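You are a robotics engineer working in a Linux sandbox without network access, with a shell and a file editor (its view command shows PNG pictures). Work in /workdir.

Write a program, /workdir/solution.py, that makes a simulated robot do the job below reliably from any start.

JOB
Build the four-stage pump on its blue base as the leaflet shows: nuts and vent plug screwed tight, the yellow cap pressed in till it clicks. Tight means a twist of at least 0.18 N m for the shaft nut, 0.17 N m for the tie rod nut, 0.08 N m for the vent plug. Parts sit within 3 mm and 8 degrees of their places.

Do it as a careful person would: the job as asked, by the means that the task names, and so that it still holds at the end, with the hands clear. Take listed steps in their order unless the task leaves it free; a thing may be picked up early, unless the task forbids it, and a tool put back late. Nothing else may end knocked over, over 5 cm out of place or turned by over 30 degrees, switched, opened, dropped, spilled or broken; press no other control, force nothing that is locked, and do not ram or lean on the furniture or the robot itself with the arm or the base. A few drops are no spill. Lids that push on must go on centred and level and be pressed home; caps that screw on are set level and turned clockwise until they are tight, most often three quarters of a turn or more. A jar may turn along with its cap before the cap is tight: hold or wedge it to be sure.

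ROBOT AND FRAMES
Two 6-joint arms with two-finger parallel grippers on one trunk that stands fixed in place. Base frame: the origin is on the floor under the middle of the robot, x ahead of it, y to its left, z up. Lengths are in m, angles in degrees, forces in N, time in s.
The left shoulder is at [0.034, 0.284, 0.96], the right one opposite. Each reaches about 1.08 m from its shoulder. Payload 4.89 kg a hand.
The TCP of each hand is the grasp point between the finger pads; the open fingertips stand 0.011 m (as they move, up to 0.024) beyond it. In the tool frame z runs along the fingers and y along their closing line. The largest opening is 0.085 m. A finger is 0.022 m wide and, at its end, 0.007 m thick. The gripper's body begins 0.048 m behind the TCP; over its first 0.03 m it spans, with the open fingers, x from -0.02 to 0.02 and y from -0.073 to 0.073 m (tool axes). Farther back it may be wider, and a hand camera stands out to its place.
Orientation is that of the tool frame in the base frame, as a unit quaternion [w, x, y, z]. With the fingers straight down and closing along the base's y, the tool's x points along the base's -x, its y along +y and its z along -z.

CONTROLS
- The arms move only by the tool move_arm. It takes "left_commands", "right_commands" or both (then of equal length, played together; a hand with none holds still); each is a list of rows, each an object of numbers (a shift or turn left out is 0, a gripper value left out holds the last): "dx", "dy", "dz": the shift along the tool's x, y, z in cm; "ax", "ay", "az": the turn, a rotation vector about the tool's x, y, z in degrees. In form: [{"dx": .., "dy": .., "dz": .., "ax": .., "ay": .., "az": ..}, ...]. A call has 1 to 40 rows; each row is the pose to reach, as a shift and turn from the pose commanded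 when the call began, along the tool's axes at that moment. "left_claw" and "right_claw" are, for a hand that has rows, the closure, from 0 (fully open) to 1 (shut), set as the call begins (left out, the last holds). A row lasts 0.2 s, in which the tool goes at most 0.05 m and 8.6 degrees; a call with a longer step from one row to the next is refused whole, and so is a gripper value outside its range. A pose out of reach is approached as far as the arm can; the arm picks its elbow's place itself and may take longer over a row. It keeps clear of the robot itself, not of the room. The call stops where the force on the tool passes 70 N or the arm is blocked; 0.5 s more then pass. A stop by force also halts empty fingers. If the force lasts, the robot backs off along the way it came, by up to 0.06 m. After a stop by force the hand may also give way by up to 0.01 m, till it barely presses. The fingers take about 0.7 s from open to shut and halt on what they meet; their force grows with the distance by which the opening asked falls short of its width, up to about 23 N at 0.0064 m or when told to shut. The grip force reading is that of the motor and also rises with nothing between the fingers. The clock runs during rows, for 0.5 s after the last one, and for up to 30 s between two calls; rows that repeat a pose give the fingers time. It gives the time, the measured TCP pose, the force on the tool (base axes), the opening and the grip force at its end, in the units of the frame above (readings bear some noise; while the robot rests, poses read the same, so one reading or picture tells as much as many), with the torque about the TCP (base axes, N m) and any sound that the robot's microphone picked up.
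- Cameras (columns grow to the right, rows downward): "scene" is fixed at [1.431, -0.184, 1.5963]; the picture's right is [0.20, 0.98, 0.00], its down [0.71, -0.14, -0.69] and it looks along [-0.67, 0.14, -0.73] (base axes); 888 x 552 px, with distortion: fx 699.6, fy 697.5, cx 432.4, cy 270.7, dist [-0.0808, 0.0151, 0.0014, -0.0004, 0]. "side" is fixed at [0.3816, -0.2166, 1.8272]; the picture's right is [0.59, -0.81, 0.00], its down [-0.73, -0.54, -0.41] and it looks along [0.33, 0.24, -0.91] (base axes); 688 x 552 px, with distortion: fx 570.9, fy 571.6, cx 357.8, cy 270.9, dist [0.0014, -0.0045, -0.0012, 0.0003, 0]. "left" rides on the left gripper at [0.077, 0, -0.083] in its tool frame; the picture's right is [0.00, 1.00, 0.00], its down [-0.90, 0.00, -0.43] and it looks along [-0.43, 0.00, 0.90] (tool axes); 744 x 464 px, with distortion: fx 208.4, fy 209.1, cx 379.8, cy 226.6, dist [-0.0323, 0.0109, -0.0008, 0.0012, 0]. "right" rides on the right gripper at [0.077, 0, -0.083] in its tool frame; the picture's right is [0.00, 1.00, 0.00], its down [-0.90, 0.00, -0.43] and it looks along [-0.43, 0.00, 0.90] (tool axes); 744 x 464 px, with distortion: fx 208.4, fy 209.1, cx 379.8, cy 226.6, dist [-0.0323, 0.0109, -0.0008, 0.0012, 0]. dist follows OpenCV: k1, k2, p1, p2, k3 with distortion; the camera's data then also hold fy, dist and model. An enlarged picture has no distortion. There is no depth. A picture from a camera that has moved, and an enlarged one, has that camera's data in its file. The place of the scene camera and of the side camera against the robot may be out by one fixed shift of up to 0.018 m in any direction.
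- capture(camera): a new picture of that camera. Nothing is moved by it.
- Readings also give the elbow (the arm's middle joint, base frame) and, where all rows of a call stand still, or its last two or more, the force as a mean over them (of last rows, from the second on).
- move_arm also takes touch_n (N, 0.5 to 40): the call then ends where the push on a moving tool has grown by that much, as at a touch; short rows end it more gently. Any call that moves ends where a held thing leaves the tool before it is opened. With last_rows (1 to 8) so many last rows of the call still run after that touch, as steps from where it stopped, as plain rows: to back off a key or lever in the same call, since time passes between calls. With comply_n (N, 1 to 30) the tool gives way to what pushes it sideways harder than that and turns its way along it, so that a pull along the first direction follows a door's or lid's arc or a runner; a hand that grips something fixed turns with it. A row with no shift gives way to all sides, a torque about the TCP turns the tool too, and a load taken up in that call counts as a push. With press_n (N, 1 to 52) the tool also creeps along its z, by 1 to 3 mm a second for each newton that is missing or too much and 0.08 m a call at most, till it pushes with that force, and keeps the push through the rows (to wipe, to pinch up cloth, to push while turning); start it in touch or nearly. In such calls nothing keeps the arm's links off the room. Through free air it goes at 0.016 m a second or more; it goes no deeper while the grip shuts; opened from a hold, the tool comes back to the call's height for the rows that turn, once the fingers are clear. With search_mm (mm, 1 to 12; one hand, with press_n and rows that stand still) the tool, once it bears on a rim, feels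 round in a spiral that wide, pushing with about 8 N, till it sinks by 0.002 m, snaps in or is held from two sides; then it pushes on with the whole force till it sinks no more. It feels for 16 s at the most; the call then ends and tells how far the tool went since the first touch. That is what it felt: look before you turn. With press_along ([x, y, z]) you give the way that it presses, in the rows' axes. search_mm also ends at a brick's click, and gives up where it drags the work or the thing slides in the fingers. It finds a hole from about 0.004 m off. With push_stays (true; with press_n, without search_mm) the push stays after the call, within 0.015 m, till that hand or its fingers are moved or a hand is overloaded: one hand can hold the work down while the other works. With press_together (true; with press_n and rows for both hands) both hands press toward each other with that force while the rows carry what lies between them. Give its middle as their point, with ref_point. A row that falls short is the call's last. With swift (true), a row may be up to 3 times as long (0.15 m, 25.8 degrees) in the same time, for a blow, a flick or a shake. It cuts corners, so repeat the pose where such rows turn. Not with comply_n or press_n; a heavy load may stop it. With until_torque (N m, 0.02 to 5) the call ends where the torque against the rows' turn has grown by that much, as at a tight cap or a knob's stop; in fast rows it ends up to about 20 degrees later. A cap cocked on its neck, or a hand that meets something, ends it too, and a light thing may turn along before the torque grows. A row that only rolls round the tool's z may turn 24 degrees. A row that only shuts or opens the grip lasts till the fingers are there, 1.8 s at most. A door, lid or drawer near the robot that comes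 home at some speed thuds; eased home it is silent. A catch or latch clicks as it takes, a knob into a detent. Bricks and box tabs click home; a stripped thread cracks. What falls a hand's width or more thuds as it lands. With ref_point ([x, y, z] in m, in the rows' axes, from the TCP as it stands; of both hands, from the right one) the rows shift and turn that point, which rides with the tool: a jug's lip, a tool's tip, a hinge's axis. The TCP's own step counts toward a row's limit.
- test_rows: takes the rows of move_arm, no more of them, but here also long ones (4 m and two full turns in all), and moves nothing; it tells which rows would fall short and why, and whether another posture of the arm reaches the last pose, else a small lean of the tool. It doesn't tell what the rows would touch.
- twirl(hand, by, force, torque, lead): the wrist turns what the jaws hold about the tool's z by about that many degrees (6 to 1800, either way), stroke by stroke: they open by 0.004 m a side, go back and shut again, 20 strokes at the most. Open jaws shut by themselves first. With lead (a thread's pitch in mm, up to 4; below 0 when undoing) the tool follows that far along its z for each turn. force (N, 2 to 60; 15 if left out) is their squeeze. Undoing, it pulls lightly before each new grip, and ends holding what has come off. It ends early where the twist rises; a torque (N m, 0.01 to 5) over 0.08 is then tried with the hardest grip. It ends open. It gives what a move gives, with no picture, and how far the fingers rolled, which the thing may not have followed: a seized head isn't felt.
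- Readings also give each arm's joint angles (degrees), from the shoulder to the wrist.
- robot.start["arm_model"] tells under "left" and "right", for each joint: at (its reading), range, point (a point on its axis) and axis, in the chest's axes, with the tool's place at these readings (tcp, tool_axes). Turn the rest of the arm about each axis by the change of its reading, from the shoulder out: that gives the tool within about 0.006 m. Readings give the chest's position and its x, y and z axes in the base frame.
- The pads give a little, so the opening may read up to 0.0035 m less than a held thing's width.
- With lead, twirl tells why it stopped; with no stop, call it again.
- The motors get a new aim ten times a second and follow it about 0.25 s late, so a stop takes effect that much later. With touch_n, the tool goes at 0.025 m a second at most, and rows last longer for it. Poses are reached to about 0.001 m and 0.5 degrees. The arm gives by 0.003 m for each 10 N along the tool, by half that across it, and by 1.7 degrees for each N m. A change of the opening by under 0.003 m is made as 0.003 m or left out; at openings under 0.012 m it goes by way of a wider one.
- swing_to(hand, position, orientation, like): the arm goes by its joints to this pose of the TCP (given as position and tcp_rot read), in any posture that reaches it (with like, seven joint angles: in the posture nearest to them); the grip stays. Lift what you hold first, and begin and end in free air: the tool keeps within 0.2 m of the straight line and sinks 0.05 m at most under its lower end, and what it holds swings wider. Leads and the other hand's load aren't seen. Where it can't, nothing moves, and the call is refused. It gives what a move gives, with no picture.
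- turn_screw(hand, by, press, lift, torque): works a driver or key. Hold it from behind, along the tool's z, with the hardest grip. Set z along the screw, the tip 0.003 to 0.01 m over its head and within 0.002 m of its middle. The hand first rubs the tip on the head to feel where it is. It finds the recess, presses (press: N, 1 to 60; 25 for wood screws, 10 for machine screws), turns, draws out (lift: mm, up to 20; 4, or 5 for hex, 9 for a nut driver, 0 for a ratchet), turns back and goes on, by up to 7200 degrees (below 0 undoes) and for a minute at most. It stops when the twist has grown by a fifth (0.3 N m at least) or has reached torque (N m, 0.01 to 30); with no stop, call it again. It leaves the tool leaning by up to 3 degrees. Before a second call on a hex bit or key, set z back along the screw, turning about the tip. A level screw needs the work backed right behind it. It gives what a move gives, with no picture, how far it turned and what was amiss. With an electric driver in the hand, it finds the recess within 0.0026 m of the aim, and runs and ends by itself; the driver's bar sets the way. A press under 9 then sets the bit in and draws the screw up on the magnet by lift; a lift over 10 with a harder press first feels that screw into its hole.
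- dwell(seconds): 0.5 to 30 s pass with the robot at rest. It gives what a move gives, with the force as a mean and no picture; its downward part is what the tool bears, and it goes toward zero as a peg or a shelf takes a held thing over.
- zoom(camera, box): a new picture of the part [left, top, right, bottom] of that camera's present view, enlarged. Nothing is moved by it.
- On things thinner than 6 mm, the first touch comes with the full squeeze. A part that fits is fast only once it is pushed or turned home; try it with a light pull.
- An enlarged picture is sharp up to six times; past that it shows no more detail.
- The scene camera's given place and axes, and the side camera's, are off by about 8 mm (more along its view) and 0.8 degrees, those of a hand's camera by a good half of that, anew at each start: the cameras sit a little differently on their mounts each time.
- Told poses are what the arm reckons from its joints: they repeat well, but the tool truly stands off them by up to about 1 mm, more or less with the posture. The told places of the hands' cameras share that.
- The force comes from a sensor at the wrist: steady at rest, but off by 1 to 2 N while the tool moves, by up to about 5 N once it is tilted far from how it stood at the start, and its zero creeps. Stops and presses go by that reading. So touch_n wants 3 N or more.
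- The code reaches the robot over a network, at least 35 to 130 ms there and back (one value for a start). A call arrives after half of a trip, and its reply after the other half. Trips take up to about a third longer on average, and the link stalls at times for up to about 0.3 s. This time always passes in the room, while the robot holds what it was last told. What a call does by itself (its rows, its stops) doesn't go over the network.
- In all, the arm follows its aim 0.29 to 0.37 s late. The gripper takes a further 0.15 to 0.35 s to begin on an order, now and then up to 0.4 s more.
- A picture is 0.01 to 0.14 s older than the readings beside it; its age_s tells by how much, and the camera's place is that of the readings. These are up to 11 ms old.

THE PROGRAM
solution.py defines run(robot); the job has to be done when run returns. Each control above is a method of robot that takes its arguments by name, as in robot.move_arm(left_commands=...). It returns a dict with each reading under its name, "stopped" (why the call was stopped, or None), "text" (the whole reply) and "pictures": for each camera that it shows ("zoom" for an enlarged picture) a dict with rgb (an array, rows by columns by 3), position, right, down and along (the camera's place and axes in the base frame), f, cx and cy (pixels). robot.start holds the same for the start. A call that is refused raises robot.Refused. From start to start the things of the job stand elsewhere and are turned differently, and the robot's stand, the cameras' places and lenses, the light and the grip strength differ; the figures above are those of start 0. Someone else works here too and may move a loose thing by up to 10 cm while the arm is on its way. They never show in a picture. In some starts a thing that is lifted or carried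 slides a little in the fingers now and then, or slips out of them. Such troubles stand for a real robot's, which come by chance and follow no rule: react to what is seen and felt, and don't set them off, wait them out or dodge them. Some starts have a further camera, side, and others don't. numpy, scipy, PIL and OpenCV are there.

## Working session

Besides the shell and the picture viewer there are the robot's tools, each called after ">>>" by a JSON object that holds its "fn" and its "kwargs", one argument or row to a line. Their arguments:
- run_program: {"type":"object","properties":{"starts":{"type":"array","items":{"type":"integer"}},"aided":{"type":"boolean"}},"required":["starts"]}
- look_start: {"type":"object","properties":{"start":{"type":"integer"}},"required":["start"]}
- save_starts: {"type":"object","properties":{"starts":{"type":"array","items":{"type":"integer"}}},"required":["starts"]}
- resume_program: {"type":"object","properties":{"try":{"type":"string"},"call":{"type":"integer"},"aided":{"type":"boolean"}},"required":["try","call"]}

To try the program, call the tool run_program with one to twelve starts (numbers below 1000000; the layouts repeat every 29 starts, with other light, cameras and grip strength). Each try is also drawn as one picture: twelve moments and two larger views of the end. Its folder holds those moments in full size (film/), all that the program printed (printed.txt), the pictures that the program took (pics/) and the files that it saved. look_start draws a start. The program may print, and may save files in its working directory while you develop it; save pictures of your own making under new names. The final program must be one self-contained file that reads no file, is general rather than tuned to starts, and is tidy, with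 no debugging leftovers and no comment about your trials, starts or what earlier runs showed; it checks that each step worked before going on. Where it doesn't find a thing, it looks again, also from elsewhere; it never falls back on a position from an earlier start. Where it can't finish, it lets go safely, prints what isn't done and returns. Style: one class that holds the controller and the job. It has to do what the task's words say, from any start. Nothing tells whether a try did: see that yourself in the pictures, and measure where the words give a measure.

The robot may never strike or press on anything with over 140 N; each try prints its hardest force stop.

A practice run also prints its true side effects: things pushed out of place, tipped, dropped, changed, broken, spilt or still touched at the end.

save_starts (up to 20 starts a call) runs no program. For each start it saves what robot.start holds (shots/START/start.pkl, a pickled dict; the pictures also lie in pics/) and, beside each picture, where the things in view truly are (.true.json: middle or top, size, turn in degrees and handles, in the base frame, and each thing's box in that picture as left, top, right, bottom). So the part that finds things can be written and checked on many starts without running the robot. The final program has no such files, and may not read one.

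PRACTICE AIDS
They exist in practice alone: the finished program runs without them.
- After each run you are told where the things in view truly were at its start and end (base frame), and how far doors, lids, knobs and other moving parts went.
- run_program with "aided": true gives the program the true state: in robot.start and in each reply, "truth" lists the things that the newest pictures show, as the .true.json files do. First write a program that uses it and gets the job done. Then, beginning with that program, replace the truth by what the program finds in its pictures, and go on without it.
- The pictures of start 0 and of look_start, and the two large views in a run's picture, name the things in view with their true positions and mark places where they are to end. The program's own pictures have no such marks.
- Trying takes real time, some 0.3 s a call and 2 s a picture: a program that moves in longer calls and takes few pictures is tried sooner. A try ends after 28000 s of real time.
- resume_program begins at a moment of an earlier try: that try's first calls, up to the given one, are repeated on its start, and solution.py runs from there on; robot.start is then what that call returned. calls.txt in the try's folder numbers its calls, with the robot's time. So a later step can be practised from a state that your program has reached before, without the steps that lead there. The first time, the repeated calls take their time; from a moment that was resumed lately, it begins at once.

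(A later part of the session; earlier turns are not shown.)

```bash
cd /workdir && sed -n 1,420p src/d_job.py
```

```text
# The job

CELL = 4.0
GRID = np.mgrid[500:1400:CELL, -900:900:CELL, BENCH:BENCH + 1].transpose(1, 2, 3, 0)[:, :, 0]
PLAY = 14.0     # by how much the fingers open wider than a loose part
SNUG = 8.0      # the same, for a part on the pump
NARROW = 17.0   # the opening of a hand that only looks or feels
WIDE = 85.0     # the largest opening
CARRY = 50.0    # fingertips and loads travel this high, over the tallest loose part
STROKE = 330.0  # how far the wrist turns between two grips
FAST = 23.9     # how far it turns in one row
SLOW = 9.0      # the same, where a thread may come tight
TRIES = 8       # how often a step is taken up


class Hitch(Exception):
    """Something did not go as planned, and the step has to be taken up again."""


class Misfit(Hitch):
    """A hitch after which the base's place is in doubt."""


class Plan(NamedTuple):
    """One carry: the tool's pose on the part and, unless it goes to its seat, the pose in which it is set down."""
    hand: str
    part: Part
    take: np.ndarray
    goal: np.ndarray = None


def cells(points):
    """The index of these points in GRID."""
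    return tuple(np.clip(np.rint((points - GRID[0, 0]) / CELL).astype(int), 0, np.array(GRID.shape) - 1).T[:2])


class PumpBuilder:
    """Controls the robot and does the job. One hand works at a time, while the other is parked."""

    def __init__(self, robot):
        self.robot = robot
        self.readings = dict(robot.start)
        self.sounds = ""                                           # what was heard during the present step
        self.lenses = {name: (picture["f"], (picture["cx"], picture["cy"]), np.array(picture["rgb"].shape[1::-1]))
                       for name, picture in robot.start["pictures"].items()}
        self.hand = HANDS[1]                                       # the working hand
        self.aims = {hand: self.measured(hand) for hand in HANDS}  # the poses last commanded
        self.tools = {hand: [] for hand in HANDS}                  # readings of each tool from its told camera
        self.mounts = {hand: np.eye(4) for hand in HANDS}          # each camera's true pose from its told one
        self.benches = dict.fromkeys(HANDS, BENCH)                 # the bench's height, as each arm reckons it
        self.bases = dict.fromkeys(HANDS, pose(BENCH * UP))        # the base's pose, likewise
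        self.mat = np.zeros(GRID.shape[:2], bool)                  # which cells of GRID are bare mat
        self.clutter = np.zeros((0, 3))                            # points on all that is no part of the pump
        self.places = {step: Part(step.kind, pose(step.seat)) for step in STEPS}  # in the base's frame
        self.fitted = []                                           # those of the places that are filled
        self.tight = set()                                         # the steps whose part was felt to be tight
        self.loose = []                                            # the parts on the bench
        self.held = None                                           # a part, with its pose in the tool's frame
        self.stray = None                                          # a part that has to be seen again

    @property
    def hands(self):
        """Both hands, the working one first."""
        return sorted(HANDS, key=lambda hand: hand != self.hand)

    @property
    def aim(self):
        return self.aims[self.hand]

    @property
    def bench(self):
        return self.benches[self.hand]

    @property
    def base(self):
        return self.bases[self.hand]

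    @property
    def gap(self):
        return 1000 * self.readings[f"{self.hand}_finger_gap"]

    @property
    def wrist(self):
        """By how much the wrist is turned anticlockwise from its middle."""
        return SIDE[self.hand] * self.readings[f"{self.hand}_joint angles"][-1]

    @property
    def twist(self):
        """The reading of the torque against a clockwise turn."""
        return self.readings[f"{self.hand}_wrist_torque"][2]

    def measured(self, hand=None):
        hand = hand or self.hand
        turn = Rotation.from_quat(np.roll(self.readings[f"{hand}_tcp_rot"], -1)).as_rotvec(degrees=True)
        return pose(1000 * np.array(self.readings[f"{hand}_position"]), turn)

    def seat(self, step):
        return self.base @ self.places[step].pose

    # Moving

    def call(self, control, **arguments):
        try:
            reply = getattr(self.robot, control)(**arguments)
        except self.robot.Refused as refusal:
            raise Hitch(f"the robot refused: {refusal}") from refusal
        self.readings.update(reply)
        self.sounds += reply["text"].partition("heard:")[2].partition("\n")[0]
        return reply

    def send(self, rows, gap=None, **options):
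        """Plays rows of shifts and turns on the working hand. Returns whether a touch or a twist ended them."""
        options[f"{self.hand}_commands"] = [dict(zip(("dx", "dy", "dz", "ax", "ay", "az"), row))
                                            for row in np.divide(rows, (10, 10, 10, 1, 1, 1)).tolist()]
        if gap is not None:
            options[f"{self.hand}_claw"] = float(np.clip(1 - gap / WIDE, 0, 1))
        stopped = self.call("move_arm", **options)["stopped"] or ""
        start, end, now = self.aim, self.aim @ pose(rows[-1][:3], rows[-1][3:]), self.measured()
        if "on the row's line" in stopped:
            way = (end - start)[:3, 3]
            end = shifted(end, way * ((now - end)[:3, 3] @ way) / max(way @ way, 1e-6))
        miss = inv(end) @ now
        astray = norm(miss[:3, 3]) > 5 or norm(turn_of(miss)) > 3
        # Readings scatter round the commanded pose, so that is taken to lie halfway to them.
        halfway = end @ pose(miss[:3, 3] / 2, turn_of(miss) / 2)
        self.aims[self.hand] = now if astray or "measured one" in stopped else halfway
        if self.held and ("left the tool" in stopped or self.gap < 3):
            self.release(SNUG)
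            raise Hitch("it slipped out of the fingers")
        if "asked" in stopped:
            return True
        if stopped and "left the tool" not in stopped or astray and "out of reach" in self.readings["text"]:
            raise Misfit(stopped or "the arm fell short")
        return False

    def move(self, *goals, stride=45.0, **options):
        """Moves the working hand through the goals. Returns whether a touch ended the move."""
        way = []
        for a, b in itertools.pairwise(map(coordinates, (self.aim, *goals))):
            count = int(max(norm(b[:3] - a[:3]) / stride, norm(b[3:] - a[3:]) / 7.6)) + 1
            way += [tool_pose(*point) for point in np.linspace(a, b, count + 1)[1:]]
        while way:
            steps = (inv(self.aim) @ tool for tool in way[:40])
            rows = list(itertools.takewhile(lambda row: norm(row[3:]) < 165,
                                            (np.append(step[:3, 3], turn_of(step)) for step in steps)))
            if self.send(rows, **options):
                return True
            del way[:len(rows)]
        return False

    def grip(self, gap):
        self.send(np.zeros((1, 6)), gap)

    def roll(self, angle, position, stride=FAST, **options):
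        """Turns the hand clockwise round its own axis while it goes to the position."""
        end = np.append(apply(inv(self.aim), position), (0, 0, angle))
        return self.send(np.linspace(0, end, int(abs(angle) / stride) + 2)[1:], **options)

    def route(self, goal, vias, obstacles):
        """The cost and the poses of a way through some points to over the goal, high enough to clear everything."""
        start, end = coordinates(self.aim), coordinates(goal)
        line = [start]
        for a, b in itertools.pairwise((start, *(np.append(via, end[2:]) for via in vias), end)):
            count = int(max(norm(b[:2] - a[:2]) / 22, norm(b[3:] - a[3:]) / 7.5)) + 1
            line += list(np.linspace(a, b, count + 1)[1:])
        load = self.held and self.held.points
        lowest = self.bench + CARRY + (load[:, 2].max() if self.held else fingertip(self.gap))
        heights, cost = [], 0.0
        for x, y, z, yaw, lean in line:
            if self.held:
                z = end[2] if norm(self.base[:2, 3] - (x, y)) < 110 else lowest
                cost += 40 * np.any(norm(obstacles[:, :2] - (x, y), axis=1) < self.held.kind.radius + 12)
            for z in max(z, lowest) + np.arange(0, 200, 12):
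                tool = within_reach(self.hand, tool_pose(x, y, z, yaw, lean))
                if clearance(self.hand, shifted(tool, -10 * UP), self.gap, obstacles, load) > 8:
                    break
            else:
                cost += 1e4
            heights.append(z)
        heights = maximum_filter1d(heights, 3)
        heights = np.minimum(np.maximum.accumulate(heights), np.maximum.accumulate(heights[::-1])[::-1])
        poses = [within_reach(self.hand, tool_pose(x, y, z, yaw, lean))
                 for (x, y, _, yaw, lean), z in zip(line, heights)]
        cost += sum(norm((a - b)[:3, 3]) for a, b in itertools.pairwise([self.aim, *poses, goal]))
        return cost, [poses[0], *poses, poses[-1]]  # a repeated pose keeps the arm from cutting the corner

    def travel(self, goal, gap=None):
        """Takes the hand to a pose over the bench. Loads are carried low, over bare mat where that is near,
        and onto the pump from the front, between the tie rods."""
        goal, obstacles = within_reach(self.hand, goal), self.obstacles()
        gate = [goal[:2, 3] - (110, 0)] if self.held and apart(goal, self.base) < 70 < apart(self.aim, self.base) else []
        routes = [self.route(goal, gate, obstacles)]
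        if apart(self.aim, goal) > 60 and (self.held or routes[0][0] > 1e4):
            spots, middle = self.free_spots(40), (self.aim + goal)[:2, 3] / 2
            vias = {tuple(spots[norm(spots - middle - shift, axis=1).argmin()])
                    for shift in itertools.product((-160, -70, 0, 70), (-80, 0, 80)) if len(spots)}
            routes += [self.route(goal, [via, *gate], obstacles) for via in vias]
        way, gap = min(routes, key=lambda route: route[0])[1], gap or self.gap
        cramped = self.is_cramped(goal, gap)
        self.move(*way, *[] if cramped else [goal])
        if abs(gap - self.gap) > 3:
            self.grip(gap)
        if cramped and self.move(goal, touch_n=8):
            raise Misfit("the hand met something")

    def is_cramped(self, tool, gap):
        """Whether the hand has little room in a pose, with its fingers as they are or at the gap."""
        obstacles = self.obstacles()
        return min(clearance(self.hand, tool, opening, obstacles) for opening in (gap, self.gap)) < 10

    def hover(self, tool, gap):
        """Takes the empty hand to a pose, or as far over it as is needed to keep clear."""
        while self.is_cramped(within_reach(self.hand, tool), gap):
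            tool = shifted(tool, 12 * UP)
        self.travel(tool, gap)

    def park(self):
        self.travel(tool_pose(560, 520 * SIDE[self.hand], 1020, 0, 0))

    def use(self, hand):
        if hand != self.hand:
            self.park()
            self.hand = hand

    # Looking

    def look(self, point, radius):
        """An enlarged picture, by the working hand's camera, of what lies within the radius of the point."""
        local = apply(inv(self.measured() @ pose((77, 0, -83), (0, -25.5, 0)) @ pose(turn=(0, 0, 90))), point)
        focal, centre, size = self.lenses[self.hand]
        half = size * np.clip(focal * radius / local[2] / size[1], 0.085, 0.27)
        middle = np.clip(focal * local[:2] / local[2] + centre, half, size - half)
        reply = self.call("zoom", camera=self.hand, box=[int(edge) for edge in (*(middle - half), *(middle + half))])
        view = View(reply["pictures"]["zoom"], self.mounts[self.hand], self.measured(), self.gap)
        # The camera's pose is told with less noise than the tool's, so the tool is placed by the camera.
        self.tools[self.hand].append(inv(view.told) @ view.tool)
        view.tool = view.told @ np.mean(self.tools[self.hand], axis=0)
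        return view

    def look_round(self, point, radius, height, yaws):
        """Pictures of a point from several sides, with the hand at a height over it."""
        views = []
        for yaw in sorted(yaws, reverse=bool(yaw_of(self.aim) > 0)):
            self.hover(tool_pose(*point + height * UP, yaw, 0), WIDE)
            views.append(self.look(point, radius))
        return views

    def overlook(self, x, y, yaw=0.0):
        """A wide picture of the bench round a point, from high up."""
        if y * SIDE[self.hand] < -100:
            self.use(HANDS[int(y < 0)])
        point = np.array([x, y, self.bench])
        for lean in range(0, 45, 5):
            tool = tool_pose(*point, yaw, lean) @ pose((0, 0, -270 / np.cos(np.radians(lean))))
            if arm_line(self.hand, tool)[1] > 0:
                break
        self.hover(tool, NARROW)
        return self.look(point, 220)

    def sweep(self):
        """Wide pictures of the whole bench, taken as they are called for."""
        for yaw, side in itertools.product((0, -45), (SIDE[self.hand], -SIDE[self.hand])):
            for x, y in ((730, 110), (980, 110), (980, 370), (940, 620), (700, 620), (730, 370)):
                yield self.overlook(x, y * side, yaw * side)

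    def on_plate(self, points, margin):
        return np.all(np.abs(apply(inv(self.base), points)) < np.add(PLATE, margin), axis=-1)

    # Surveying

    def survey(self):
        """Looks over the bench with both hands: calibrates their cameras and finds the base and the parts."""
        views = {}
        for hand in HANDS:
            self.use(hand)
            views[hand] = [self.overlook(x, y * SIDE[hand], yaw * SIDE[hand]) for x, y, yaw in (
                (760, 300, 80), (760, 470, 0), (990, 440, 0), (990, 150, 0), (760, 130, 0), (760, 300, -80))]
            self.calibrate(views[hand])
        self.locate_base(sum(views.values(), []))
        self.chart(sum(views.values(), []))
        for hand in reversed(HANDS):
            self.use(hand)
            self.feel_bench()
            mark = min(self.loose, key=lambda part: self.remoteness(part.pose[:2, 3]) - 300 * part.score
                       - 4 * min(part.kind.radius, 25))
            self.calibrate(views[hand] + self.look_round(mark.pose[:3, 3], 80, 75, (-100, 0, 100)))
            self.measure_base([hand])

    def remoteness(self, spot):
        """How unhandy a spot is for the working hand: far from its side of the bench, or close to the base."""
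        return norm(spot - (740, 300 * SIDE[self.hand])) - 3 * min(norm(spot - self.base[:2, 3]), 170)

    def calibrate(self, views):
        """Finds the camera's true place on the hand, from parts that show in several pictures."""
        marks, sightings = [], []
        for view in views:
            for part in view.find_parts(self.bench):
                if part.score > 0.6:
                    marks.append(part)
                    mark = next(number for number, other in enumerate(marks)
                                if other.kind is part.kind and apart(other.pose, part.pose) < 25)
                    face = apply(part.pose, (0, 0, part.kind.face[1]))
                    sightings.append((mark, view, view.project(face), face[2]))
        if not sightings:
            raise Hitch("no parts are to be seen")
        numbers = np.array([sighting[0] for sighting in sightings])
        same = numbers[:, None] == numbers

        def misses(change):
            self.mounts[self.hand][:] = pose(change[:3], change[3:])
            places = np.array([view.ground(pixel, height)[:2] for _, view, pixel, height in sightings])
            scatter = places - same @ places / same.sum(axis=1, keepdims=True)
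            return np.r_[scatter.ravel() / 0.25, change[:3] / 6, change[3:] / 0.6]

        misses(least_squares(misses, np.zeros(6), loss="soft_l1").x)

    def feel_bench(self):
        """Measures the bench's height by touching bare mat with the fingertips."""
        touch = tool_pose(*min(self.free_spots(40), key=self.remoteness), self.bench + fingertip(NARROW), 0, 0)
        self.hover(shifted(touch, CARRY * UP), NARROW)
        if self.move(shifted(touch, -10 * UP), stride=4, touch_n=4) and abs((self.aim - touch)[2, 3]) < 8:
            self.benches[self.hand] = self.aim[2, 3] - fingertip(self.gap)

    def locate_base(self, views):
        """Finds the base in these wide pictures or, failing that, in further ones."""
        for view in itertools.chain(views, self.sweep()):
            base, score = view.find_base(self.bench, self.fitted)
            if score > 0.55:
                return self.move_base(base, HANDS)
        raise Hitch("the base is not to be seen")

    def measure_base(self, hands):
        """Measures the base from close above it."""
        for _ in range(3):
            views = self.look_round(apply(self.base, 110 * UP), 90, 100, (-70, 0, 70))
            start = shifted(self.base, (self.bench - self.base[2, 3]) * UP)
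            base, support = fit_edges(views, partial(base_edges, self.fitted), start, (10, 10, 0, 0, 0, 7))
            if support > 0.5:
                return self.move_base(base, hands)
            self.locate_base(self.overlook(*self.base[:2, 3] + (-90, y)) for y in (0, 120, -120))
        raise Misfit("the base cannot be measured")

    def move_base(self, base, hands):
        change = base @ inv(self.base)
        self.bases.update({hand: change @ self.bases[hand] for hand in hands})

    def chart(self, views):
        """Maps the parts, the bare mat, and what else stands on it: low things in its midst, the leaflet behind."""
        for view in views:
            self.note(view, trusted=True)
            green = cv2.blur(sample(view.colours["mat"], view.project(GRID)), (3, 3)) > 0.75
            self.mat |= binary_opening(green, iterations=2)
        for part in self.loose:
            self.mat |= norm(GRID - part.pose[:3, 3], axis=2) < part.kind.extent + 8
        low = GRID[binary_opening(binary_fill_holes(self.mat) & ~self.mat, np.ones((5, 5))) & ~self.on_plate(GRID, 25)]
        hidden = binary_opening(~self.mat, np.ones((25, 1))) & (GRID[..., 0] > self.base[0, 3] + 80)
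        edge = GRID[1:][hidden[1:] & self.mat[:-1]][::3]
        self.clutter = np.vstack([low + 8 * UP, low + 16 * UP])
        for part in self.loose:
            self.clear_round(part)
        self.clutter = np.vstack([self.clutter] + [edge + (0.25 * height, 0, height) for height in range(4, 290, 12)])

    def clear_round(self, part):
        """Takes the clutter beside a part off the map: the part itself hides the mat there."""
        self.clutter = self.clutter[norm(self.clutter - part.middle, axis=1) > part.kind.radius + 28]

    # Finding parts

    def note(self, view, trusted=False):
        """Brings the list of loose parts up to date with a picture. A part that has turned up in a new place
        may have fallen over, which one picture does not always show."""
        self.loose = [part for part in self.loose
                      if view.share("mat", apply(part.pose, ring(*part.kind.face)[:, :3])) < 0.7]
        for part in view.find_parts(self.bench):
            part.sure = trusted and part.score > 0.65
            rivals = [other for other in self.loose if other.overlaps(part)]
            if not self.on_plate(part.pose[:3, 3], 6) and all(
                    (other.sure, other.score) < (part.sure, part.score) for other in rivals):
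                self.loose = [other for other in self.loose if other not in rivals] + [part]

    def forget(self, part):
        self.loose = [other for other in self.loose
                      if not other.overlaps(part) or other.sure and other.kind is not part.kind]

    def suspects(self, view, kind):
        """Points at which the kind's colour shows without a known cause, each with the level that it lies over:
        the mat, or the top of the pump."""
        pump = [(part.kind.drums, self.base @ part.pose) for part in self.fitted]
        known = [(part.kind.drums, part.pose) for part in self.loose if part.sure]
        top = max([BODY.top] + [part.pose[2, 3] + part.kind.face[1] for part in self.fitted if part.kind.radius > 20])
        for level, area, causes in (
                (0, binary_fill_holes(self.mat), known + pump + [((BODY, INLET, *POSTS), self.base)]),
                (top, self.on_plate(GRID, -10), known + [thing for thing in pump if thing[0] is kind.drums])):
            for radius in sorted({kind.radius, min(kind.radius, 14)}, reverse=True):
                blobs = view.blobs(kind.colour, radius, self.bench + level + 10)
                for blob in sorted(blobs, key=lambda point: norm(view.project(point) - view.size / 2)):
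                    amid = self.on_plate(blob - level * UP, 30) or view.share("mat", blob + ring(40, 0)[:, :3]) > 0.2
                    if area[cells(blob)] and amid and not any(view.covers(*cause, blob) for cause in causes):
                        yield blob, level

    def examine(self, kind, point, level):
        """Looks at a point from three sides. Returns whether a part of the kind lies there, and notes it."""
        views = self.look_round(point, kind.extent + 30, 75, (-100, 0, 100))
        alike = [other for other in KINDS if other.colour == kind.colour and abs(other.radius - kind.radius) < 3]
        parts = [part for other in alike if (part := identify(views, other, point, self.bench + level))]
        part = max(parts, key=lambda fit: fit.score, default=None)
        if not part or any(norm(apply(self.base, other.middle) - part.middle) < 8 for other in self.fitted):
            return False
        level = (part.pose[2, 3] if part.standing else part.bottom) - self.bench
        part.level = level if level > 1.2 else 0.0
        part.rest_on(self.bench)
        self.forget(part)
        self.clear_round(part)
        self.loose.append(part)
        return part.kind is kind

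    def search(self, kind, views):
        """Goes through wide pictures until a part of the kind turns up that is not yet known for sure."""
        examined = []
        for view in views:
```

```bash
cd /workdir && sed -n 421,1000p src/d_job.py
```

```text
            self.note(view)
            for point, level in self.suspects(view, kind):
                if all(norm(point - other) > 10 for other in examined):
                    examined.append(point)
                    if self.examine(kind, point, level):
                        return True
        return False

    def search_near(self, part):
        """Searches round the place where a part was last. A chamber may also hang on the end of a rod or the shaft."""
        shifts = ((0, 0), (70, 100), (70, -100), (-100, 0))
        posts = POSTS[1:] if part.kind is CHAMBER and apart(part.pose, self.base) < 120 else ()
        return (self.search(part.kind, (self.overlook(*part.middle[:2] + shift) for shift in shifts))
                or any(self.examine(CHAMBER, apply(self.base, (*post.centre, post.top - 25)), post.top - 58)
                       for post in posts))

    def candidates(self, kind):
        """The loose parts of a kind, of which only those on the pump if there are any. Searches if need be."""
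        parts = [part for part in self.loose if part.kind is kind]
        if not any(part.sure for part in parts):
            hints = (self.overlook(*part.middle[:2]) for part in sorted(parts, key=lambda part: -part.score))
            if not self.search(kind, itertools.chain(hints, self.sweep())):
                raise Hitch("none is to be seen")
        parts = sorted((part for part in self.loose if part.kind is kind and part.sure), key=lambda part: -part.score)
        return [part for part in parts if part.level > 30] or parts

    # Planning

    def obstacles(self, but=None):
        """Points on all that stands on the bench, but for what the fingers may touch of one part."""
        def points(part):
            if part is not but:
                return part.points
            return apply(part.pose, LUG_POINTS) if part.kind is HEAD else np.zeros((0, 3))

        pump = [points(part) for part in self.places.values() if part is but or part in self.fitted]
        return np.vstack([self.clutter, apply(self.base, np.vstack([BASE_POINTS, *pump])), *map(points, self.loose)])

    def free_spots(self, radius):
        """Points of the mat with nothing within the radius."""
        free = self.mat.astype(np.uint8)
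        free[cells(self.obstacles())] = 0
        room = CELL * cv2.distanceTransform(free, cv2.DIST_L2, 5)
        return GRID[::4, ::4, :2][room[::4, ::4] > radius]

    def leaves(self, hand, step, spare, tools):
        """Those of the poses at the seat in which the hand can let go of the step's part, with room to spare.
        Where the palm would meet the shaft's end, they are raised, and the part slides down the rest of the way."""
        obstacles = self.obstacles(self.places[step])
        for lift in np.arange(0, max(1, 96 - step.seat[2]), 4):
            rise = step.entry + 6 + 4 * spare - step.seat[2] - lift
            raised = [shifted(tool, lift * UP) for tool in tools]
            if found := roomy(hand, raised, step.kind, SNUG, obstacles, rise, 2.5 + spare):
                return found
        return []

    def stances(self, step):
        """The hands and the leans with which the step's part can be fitted, each with its poses; upright first."""
        stances = []
        for lean, hand in itertools.product(LEANS[:4 if step.rest else 8], self.hands):
            if tools := self.leaves(hand, step, 1, [self.seat(step) @ grasp(step.kind, yaw, lean) for yaw in YAWS]):
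                stances.append((hand, lean, tools))
        if not stances:
            raise Hitch("no hand reaches its place")
        return stances

    def direct_plan(self, step, parts, stances):
        """A carry of one of the parts straight to its seat."""
        for (hand, lean, ends), part in itertools.product(stances, [part for part in parts if part.standing]):
            yaws = [yaw_of(end) - yaw_of(self.base) for end in ends] if step.kind is HEAD else range(0, 360, 10)
            tools = [part.pose @ grasp(part.kind, yaw, lean) for yaw in yaws]
            for take in roomy(hand, tools, part.kind, PLAY, self.obstacles(part), CARRY, 2):
                return Plan(hand, part, take)
        return None

    def drop_offs(self, hand, held, lean, origin, receiver):
        """Poses on bare mat in which a hand with this lean can leave a part so held, within reach of the
        receiving hand. Those on the way from the origin to the base come first."""
        def detour(spot):
            return norm(spot - origin[:2, 3]) + 1.2 * abs(norm(spot - self.base[:2, 3]) - 170)

        def reached(spot):
            return all(arm_line(arm, tool_pose(*spot, BENCH + 90, 0, tilt))[1] > 12
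                       for arm, tilt in ((hand, max(lean, 0)), (receiver, 0)))

        spots = filter(reached, sorted(self.free_spots(held.kind.extent + 26), key=detour))
        hanging = Part(held.kind, tool_pose(0, 0, 0, 0, lean) @ held.pose)
        tool = tool_pose(*-hanging.middle[:2], -hanging.bottom, 0, lean)
        for spot in itertools.islice(spots, 0, 60, 2):
            tools = [upright((*spot, self.benches[hand]), yaw) @ tool for yaw in YAWS]
            for leave in roomy(hand, tools, held.kind, PLAY, self.obstacles(), CARRY + 10, 6)[::4]:
                yield leave @ held.pose

    def relay_plan(self, parts, receiver, useful):
        """A carry of one of the parts to bare mat, with a useful outcome. A fallen part is righted on the way."""
        for part in parts:
            obstacles = self.obstacles(part)
            for lean, ways in itertools.groupby(handlings(part), key=lambda way: way[1]):
                takes = [take for take, _ in ways]
                for hand in self.hands:
                    for take in roomy(hand, takes, part.kind, PLAY, obstacles, CARRY, 2)[:1]:
                        held = Part(part.kind, inv(take) @ part.pose)
                        for goal in self.drop_offs(hand, held, lean, part.pose, receiver):
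                            if not part.standing or useful(Part(part.kind, goal)):
                                return Plan(hand, part, take, goal)
        return None

    def next_plan(self, step):
        """The next carry that the step calls for. A part that has fallen is cleared up before the others."""
        parts, stances = self.candidates(step.kind), self.stances(step)
        for group in ([part for part in parts if part.level or not part.standing], parts):
            plan = (self.direct_plan(step, group, stances)
                    or self.relay_plan(group, stances[0][0], lambda part: self.direct_plan(step, [part], stances)))
            if plan:
                return plan
        neighbours = [other for other in self.loose if other.sure and other not in parts and any(
            apart(other.pose, part.pose) < other.kind.extent + part.kind.radius + 20 for part in parts)]
        return self.relay_plan(neighbours, self.hand, lambda part: True)

    # Handling

    def close_on(self, kind, play):
        self.grip(0)
        if abs(self.gap - 2 * kind.radius + 1) > 3:
            self.grip(2 * kind.radius + play)
            raise Hitch("the fingers did not close on it")

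    def release(self, play):
        self.stray, self.held = Part(self.held.kind, self.measured() @ self.held.pose, self.held.score), None
        self.grip(2 * self.stray.kind.radius + play)

    def pick(self, plan):
        """Looks at the part again from close by, and takes it."""
        part, kind, hold = plan.part, plan.part.kind, inv(plan.part.pose) @ plan.take
        self.use(plan.hand)
        self.travel(shifted(plan.take, CARRY * UP), 2 * kind.radius + PLAY)
        part.rest_on(self.bench)
        view = self.look(part.middle, 85)
        self.note(view)
        seen = view.follow(part, 7)
        if seen.score < 0.7 * part.score:
            self.forget(part)
            self.stray = part
            raise Hitch("it is no longer where it was")
        part.pose, take = seen.pose, seen.pose @ hold
        if not roomy(self.hand, [take], kind, PLAY, self.obstacles(part), 0, 1):
            raise Hitch("something is in the way")
        self.move(shifted(take, (CARRY - 6) * UP))
        if self.move(take, touch_n=8):
            tips = [(0, side * (self.gap / 2 + 4), fingertip(self.gap) - 3) for side in (1, -1)]
            self.clutter = np.vstack([self.clutter, apply(self.measured(), tips)])
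            raise Hitch("the fingers met something")
        part.sure = False
        self.close_on(kind, PLAY)
        self.forget(part)
        view = self.look(part.middle, kind.extent + 14)
        part = view.follow(part, 2.5)
        self.held = Part(kind, inv(view.tool) @ part.pose, part.score)

    def has_slid(self):
        """Whether the held part has moved in the fingers. If so, it is measured again."""
        kind = self.held.kind
        view = self.look(apply(self.measured(), self.held.middle), kind.extent + 14)
        expected, pivot = view.tool @ self.held.pose, pose((0, 0, kind.waist), -turn_of(self.held.pose))
        same, support = fit_edges([view], kind.edges, expected, (2, 2, 0, 0, 0, 0), pivot)
        starts = [view.tool @ shifted(self.held.pose, (x, 0, z)) for x in (-5, 0, 5) for z in (-5, 0, 5)]
        spin = 3 * (kind is HEAD)
        best = best_fits([view], kind, starts, ((3, 0, 3, 0, 10, spin), (1, 0.7, 1, 0, 3, spin / 2)), pivot)[0]
        change = inv(expected) @ best.pose
        if norm((same - expected)[:3, 3]) < 0.5 and support > best.score - 0.1 and norm(turn_of(change)) < 1.2 \
                and norm(change[:3, 3]) < 2:
            return False
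        if best.score < 0.5:
            raise Hitch("it lies askew in the fingers")
        self.held = Part(kind, inv(view.tool) @ best.pose, best.score)
        return True

    def carry(self, goal, height, choose):
        """Brings the held part to a height over the goal, anew whenever it slides in the fingers.
        Returns the pose for letting go, which choose picks from those that put the part at the goal."""
        for _ in range(4):
            yaws = range(0, 360, 360 if self.held.kind is HEAD else 10)
            leaves = choose([placing(turned(goal, yaw), self.held.pose) for yaw in yaws])
            if not leaves:
                break
            self.travel(shifted(leaves[0], ((goal - leaves[0] @ self.held.pose)[2, 3] + height) * UP))
            if not self.has_slid():
                return leaves[0]
        raise Hitch("it lies badly in the fingers")

    def set_down(self, leave):
        """Lowers the held part onto the mat and lets go."""
        self.move(shifted(leave, -1.0 * UP), touch_n=5)
        self.release(PLAY)
        self.stray.rest_on(self.bench)
        self.loose.append(self.stray)
        self.stray = None

    def relay(self, plan):
        self.pick(plan)
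        self.set_down(self.carry(plan.goal, CARRY, lambda tools: roomy(
            self.hand, tools, plan.part.kind, PLAY, self.obstacles(), CARRY, 2)))

    def put_aside(self):
        """Sets the held part down on bare mat, upright if it can."""
        lean = np.clip(lean_of(inv(self.held.pose)), -52, max(LEANS))
        for goal in self.drop_offs(self.hand, self.held, lean, self.aim, self.hand):
            self.travel(shifted(placing(goal, self.held.pose), CARRY * UP))
            return self.set_down(placing(goal, self.held.pose))
        raise Hitch("there is no room to put it down")

    def fetch(self, step):
        """Takes a part for the step. First moves it, or what is in the way, if it cannot go straight to its seat."""
        for _ in range(6):
            plan = self.next_plan(step)
            if not plan:
                break
            if plan.goal is None:
                self.use(plan.hand)
                self.measure_port(step)
                return self.pick(plan)
            self.relay(plan)
        for part in self.candidates(step.kind):
            part.sure = False
        raise Hitch("no hand can bring it to its place")

    # Fitting

    def measure_port(self, step):
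        """The head has some play on the stack, so its ports are measured before they are filled."""
        if port := {PLUG: VENT, CAP: PORT}.get(step.kind):
            seat, mouth = self.base @ pose(step.seat), ring(port.radius, step.entry - step.seat[2])
            views = self.look_round(seat[:3, 3], 30, 55, [0])
            found, support = fit_edges(views, lambda eye: mouth, seat, (2.5, 2.5, 0, 0, 0, 0))
            if support < 0.4:
                raise Misfit("its port is not to be seen")
            self.places[step].pose = inv(self.base) @ found

    def insert(self, step):
        """Brings the held part over its seat, lowers it as far as it goes, and lets go."""
        def foot(tool):
            return (tool @ self.held.pose)[2, 3] - self.bench

        leave = self.carry(self.seat(step), step.entry + 18 - step.seat[2], partial(self.leaves, self.hand, step, 0))
        goal, home = shifted(leave, -0.5 * UP), max(step.seat[2] + step.rest, foot(leave)) + 1.2
        self.move(shifted(leave, (step.entry + 8 - foot(leave)) * UP))
        for _ in range(4):
            if not self.move(goal, stride=4, touch_n=5) or foot(self.measured()) < home:
                break
            if foot(self.measured()) > step.entry - 1.5:
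                self.send(np.zeros((3, 6)), press_n=6, search_mm=4, press_along=(-self.aim[2, :3]).tolist())
                self.aims[self.hand] = self.measured()
            goal[:2, 3] = self.measured()[:2, 3]
            self.move(shifted(goal, (self.aim - goal)[2, 3] * UP))
        if foot(self.measured()) > max(home, step.entry - 2):
            raise Misfit("it does not go on")
        self.release(SNUG)

    def glance(self, step, rest):
        """Whether one picture from where the hand is shows the step's part no higher than the rest over its seat."""
        seat, kind = self.seat(step), step.kind
        view = self.look(apply(seat, (kind.face[1] + rest) * UP), kind.extent + 15)
        part = Part(kind, *fit_edges([view], kind.edges, shifted(seat, rest * UP), (1.5, 1.5, 4, 0, 0, 0)))
        return (part.score > 0.68 and view.confirms(part)
                and (part.pose - seat)[2, 3] < rest + 1.4 and apart(part.pose, seat) < 2)

    def gauge(self, step):
        """How far the step's part stands over its seat, seen from two sides; infinite if it is not there."""
        seat, kind, way = self.seat(step), step.kind, step.entry - step.seat[2]
        views = self.look_round(apply(seat, (kind.waist + way / 2) * UP), kind.extent + 15 + way / 3, 60, (-45, 45))
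        starts = [shifted(seat, height * UP) for height in np.arange(0, way + 3, 4)]
        part = best_fits(views, kind, starts, ((3, 3, 2.5, 0, 0, 0), (1, 1, 1, 5, 5, 0)), pose(kind.waist * UP))[0]
        if part.score < 0.55 or (part.pose - seat)[2, 3] < -4 or not any(view.confirms(part) for view in views):
            return np.inf
        return (part.pose - seat)[2, 3] + 0.5 * kind.radius * np.radians(tilt_of(part.pose))

    def straddle(self, step, height=0.0):
        """Sets the open fingers round the step's part, which stands at a height over its seat."""
        for lean, hand in itertools.product(LEANS, self.hands):
            where = shifted(self.bases[hand] @ self.places[step].pose, height * UP)
            tools = [where @ grasp(step.kind, yaw, lean) for yaw in YAWS]
            if tools := roomy(hand, tools, step.kind, SNUG, self.obstacles(self.places[step]), 5, 2.5):
                self.use(hand)
                tool = min(tools, key=lambda tool: abs(yaw_of(tool) - yaw_of(self.aim)))
                if apart(self.aim, tool) > 2 or abs(self.gap - 2 * step.kind.radius - SNUG) > 3:
                    self.hover(shifted(tool, 30 * UP), 2 * step.kind.radius + SNUG)
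                    self.move(shifted(tool, 25 * UP), touch_n=8)
                if self.move(tool, touch_n=8):
                    raise Misfit("the fingers met something")
                return tool
        raise Hitch("no hand reaches it")

    def settle(self, step):
        """Whether the step's part rests on its seat. One that is caught over it is levelled and lowered."""
        for tolerance in (1.5, 2.0, 2.5, 3.0):
            height = self.gauge(step)
            if height == np.inf or height < step.rest + tolerance:
                return height < np.inf
            with contextlib.suppress(Hitch):
                tool = self.straddle(step, height)
                self.close_on(step.kind, SNUG)
                self.move(shifted(tool, -min(height - step.rest + 1, 8) * UP), stride=3, touch_n=10)
                self.grip(2 * step.kind.radius + SNUG)
        raise Misfit("it is caught over its seat")

    def turn(self, step, centre, angle, torque, stride):
        """One stroke: winds the open hand back, grips, and turns the part. Returns whether the twist rose
        to the torque. The centre is the TCP's place at the end of the stroke."""
        self.roll(self.wrist - angle / 2, centre + step.pitch * angle / 360 * UP)
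        idle = self.twist
        self.close_on(step.kind, SNUG)
        try:
            return self.roll(angle, centre, stride, until_torque=torque + max(0.0, idle - self.twist))
        finally:
            self.grip(2 * step.kind.radius + SNUG)

    def run_down(self, step, centre):
        """Screws a part down to its seat without force, slowly at the last."""
        strokes = int(360 * step.rest / step.pitch / STROKE)
        for stride in [FAST] * strokes + [SLOW]:
            if self.turn(step, centre, STROKE, min(0.12, step.torque), stride):
                break

    def tighten(self, step, centre):
        """Turns a part until the twist passes what is asked, turns it on for a margin, and feels the twist again."""
        felt = False
        for _ in range(7):
            before, felt = felt, self.turn(step, centre, STROKE, step.torque + 0.02, SLOW)
            if before and felt:
                self.tight.add(step)
                break
            if felt:
                self.turn(step, centre, 240, 1.75 * step.torque, SLOW)

    def screw(self, step, *stages):
        """Sets the hand's axis on the part's middle, goes through the stages, and unwinds the wrist."""
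        tool, middle = self.straddle(step, 1.0), apply(self.seat(step), step.kind.waist * UP)
        centre, wrist = middle + tool[:3, 2] * (1 - apply(inv(tool), middle)[2]), self.wrist
        try:
            for stage in stages:
                stage(step, centre)
        finally:
            self.roll(self.wrist - wrist, centre + UP)

    def press(self, step):
        """Presses the cap with shut fingers, harder each time, until it has clicked."""
        _, _, _, yaw, lean = coordinates(self.straddle(step, step.rest))
        over = self.seat(step)[:3, 3] + (step.kind.height + 12) * UP
        tool = tool_pose(*over, yaw, lean) @ pose((0, 0, -fingertip(0)))
        self.move(tool)
        self.grip(0)
        self.move(shifted(tool, -17 * UP), stride=4, touch_n=4)
        for force in (25, 38, 52):
            self.send(np.zeros((6, 6)), press_n=force)
            if clicked := "snap" in self.sounds or "click" in self.sounds:
                break
        self.aims[self.hand] = shifted(self.measured(), -0.3 * self.readings[f"{self.hand}_force"][2] * UP)
        self.move(shifted(tool, 10 * UP))
        self.grip(50)
        if not clicked:
            raise Hitch("it has not clicked")

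    def recover(self, step):
        """Looks for a stray part. Returns whether it is the step's part, and on its seat."""
        if self.stray.kind is step.kind and apart(self.stray.pose, self.seat(step)) < 60 and self.settle(step):
            return True
        self.search_near(self.stray)
        self.stray = None
        return False

    def fit(self, step):
        """Does one step, or takes it up again after a hitch."""
        if not (self.stray and self.recover(step)):
            self.fetch(step)
            self.sounds = ""
            self.insert(step)
            if not (self.glance(step, step.rest) or self.settle(step)):
                raise Misfit("it is not on its seat")
        if step in TIES:
            self.screw(step, self.run_down)
        elif step.torque:
            self.screw(step, self.run_down, self.tighten)
        elif step.kind is CAP:
            self.press(step)
        if step.rest and not (self.glance(step, 0) or self.gauge(step) < 2.2):
            raise Misfit("it has not gone home")
        self.stray = None
        self.fitted.append(self.places[step])

    def persist(self, name, action):
        """Tries an action until it succeeds, and puts things in order after each hitch."""
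        hitch = None
        for _ in range(TRIES):
            try:
                if self.held:
                    self.put_aside()
                if isinstance(hitch, Misfit) and self.mat.any():
                    self.measure_base(HANDS)
                return action()
            except Hitch as caught:
                hitch = caught
                print(f"{name}: {hitch}")
        raise hitch

    def build(self):
        try:
            if not self.mat.any():
                self.persist("survey", self.survey)
            for step in STEPS[len(self.fitted):]:
                self.persist(step.kind.name, partial(self.fit, step))
                if step is TIES[1]:
                    for nut in (step, *TIES):
                        self.persist(nut.kind.name, partial(self.screw, nut, self.tighten))
        except Hitch:
            print("Not fitted:", ", ".join(step.kind.name for step in STEPS[len(self.fitted):]))
        for step in STEPS[:len(self.fitted)]:
            if step.torque and step not in self.tight:
                print(f"Not felt to be tight: {step.kind.name}")
        with contextlib.suppress(Hitch):
            self.persist("parking", self.park)
```

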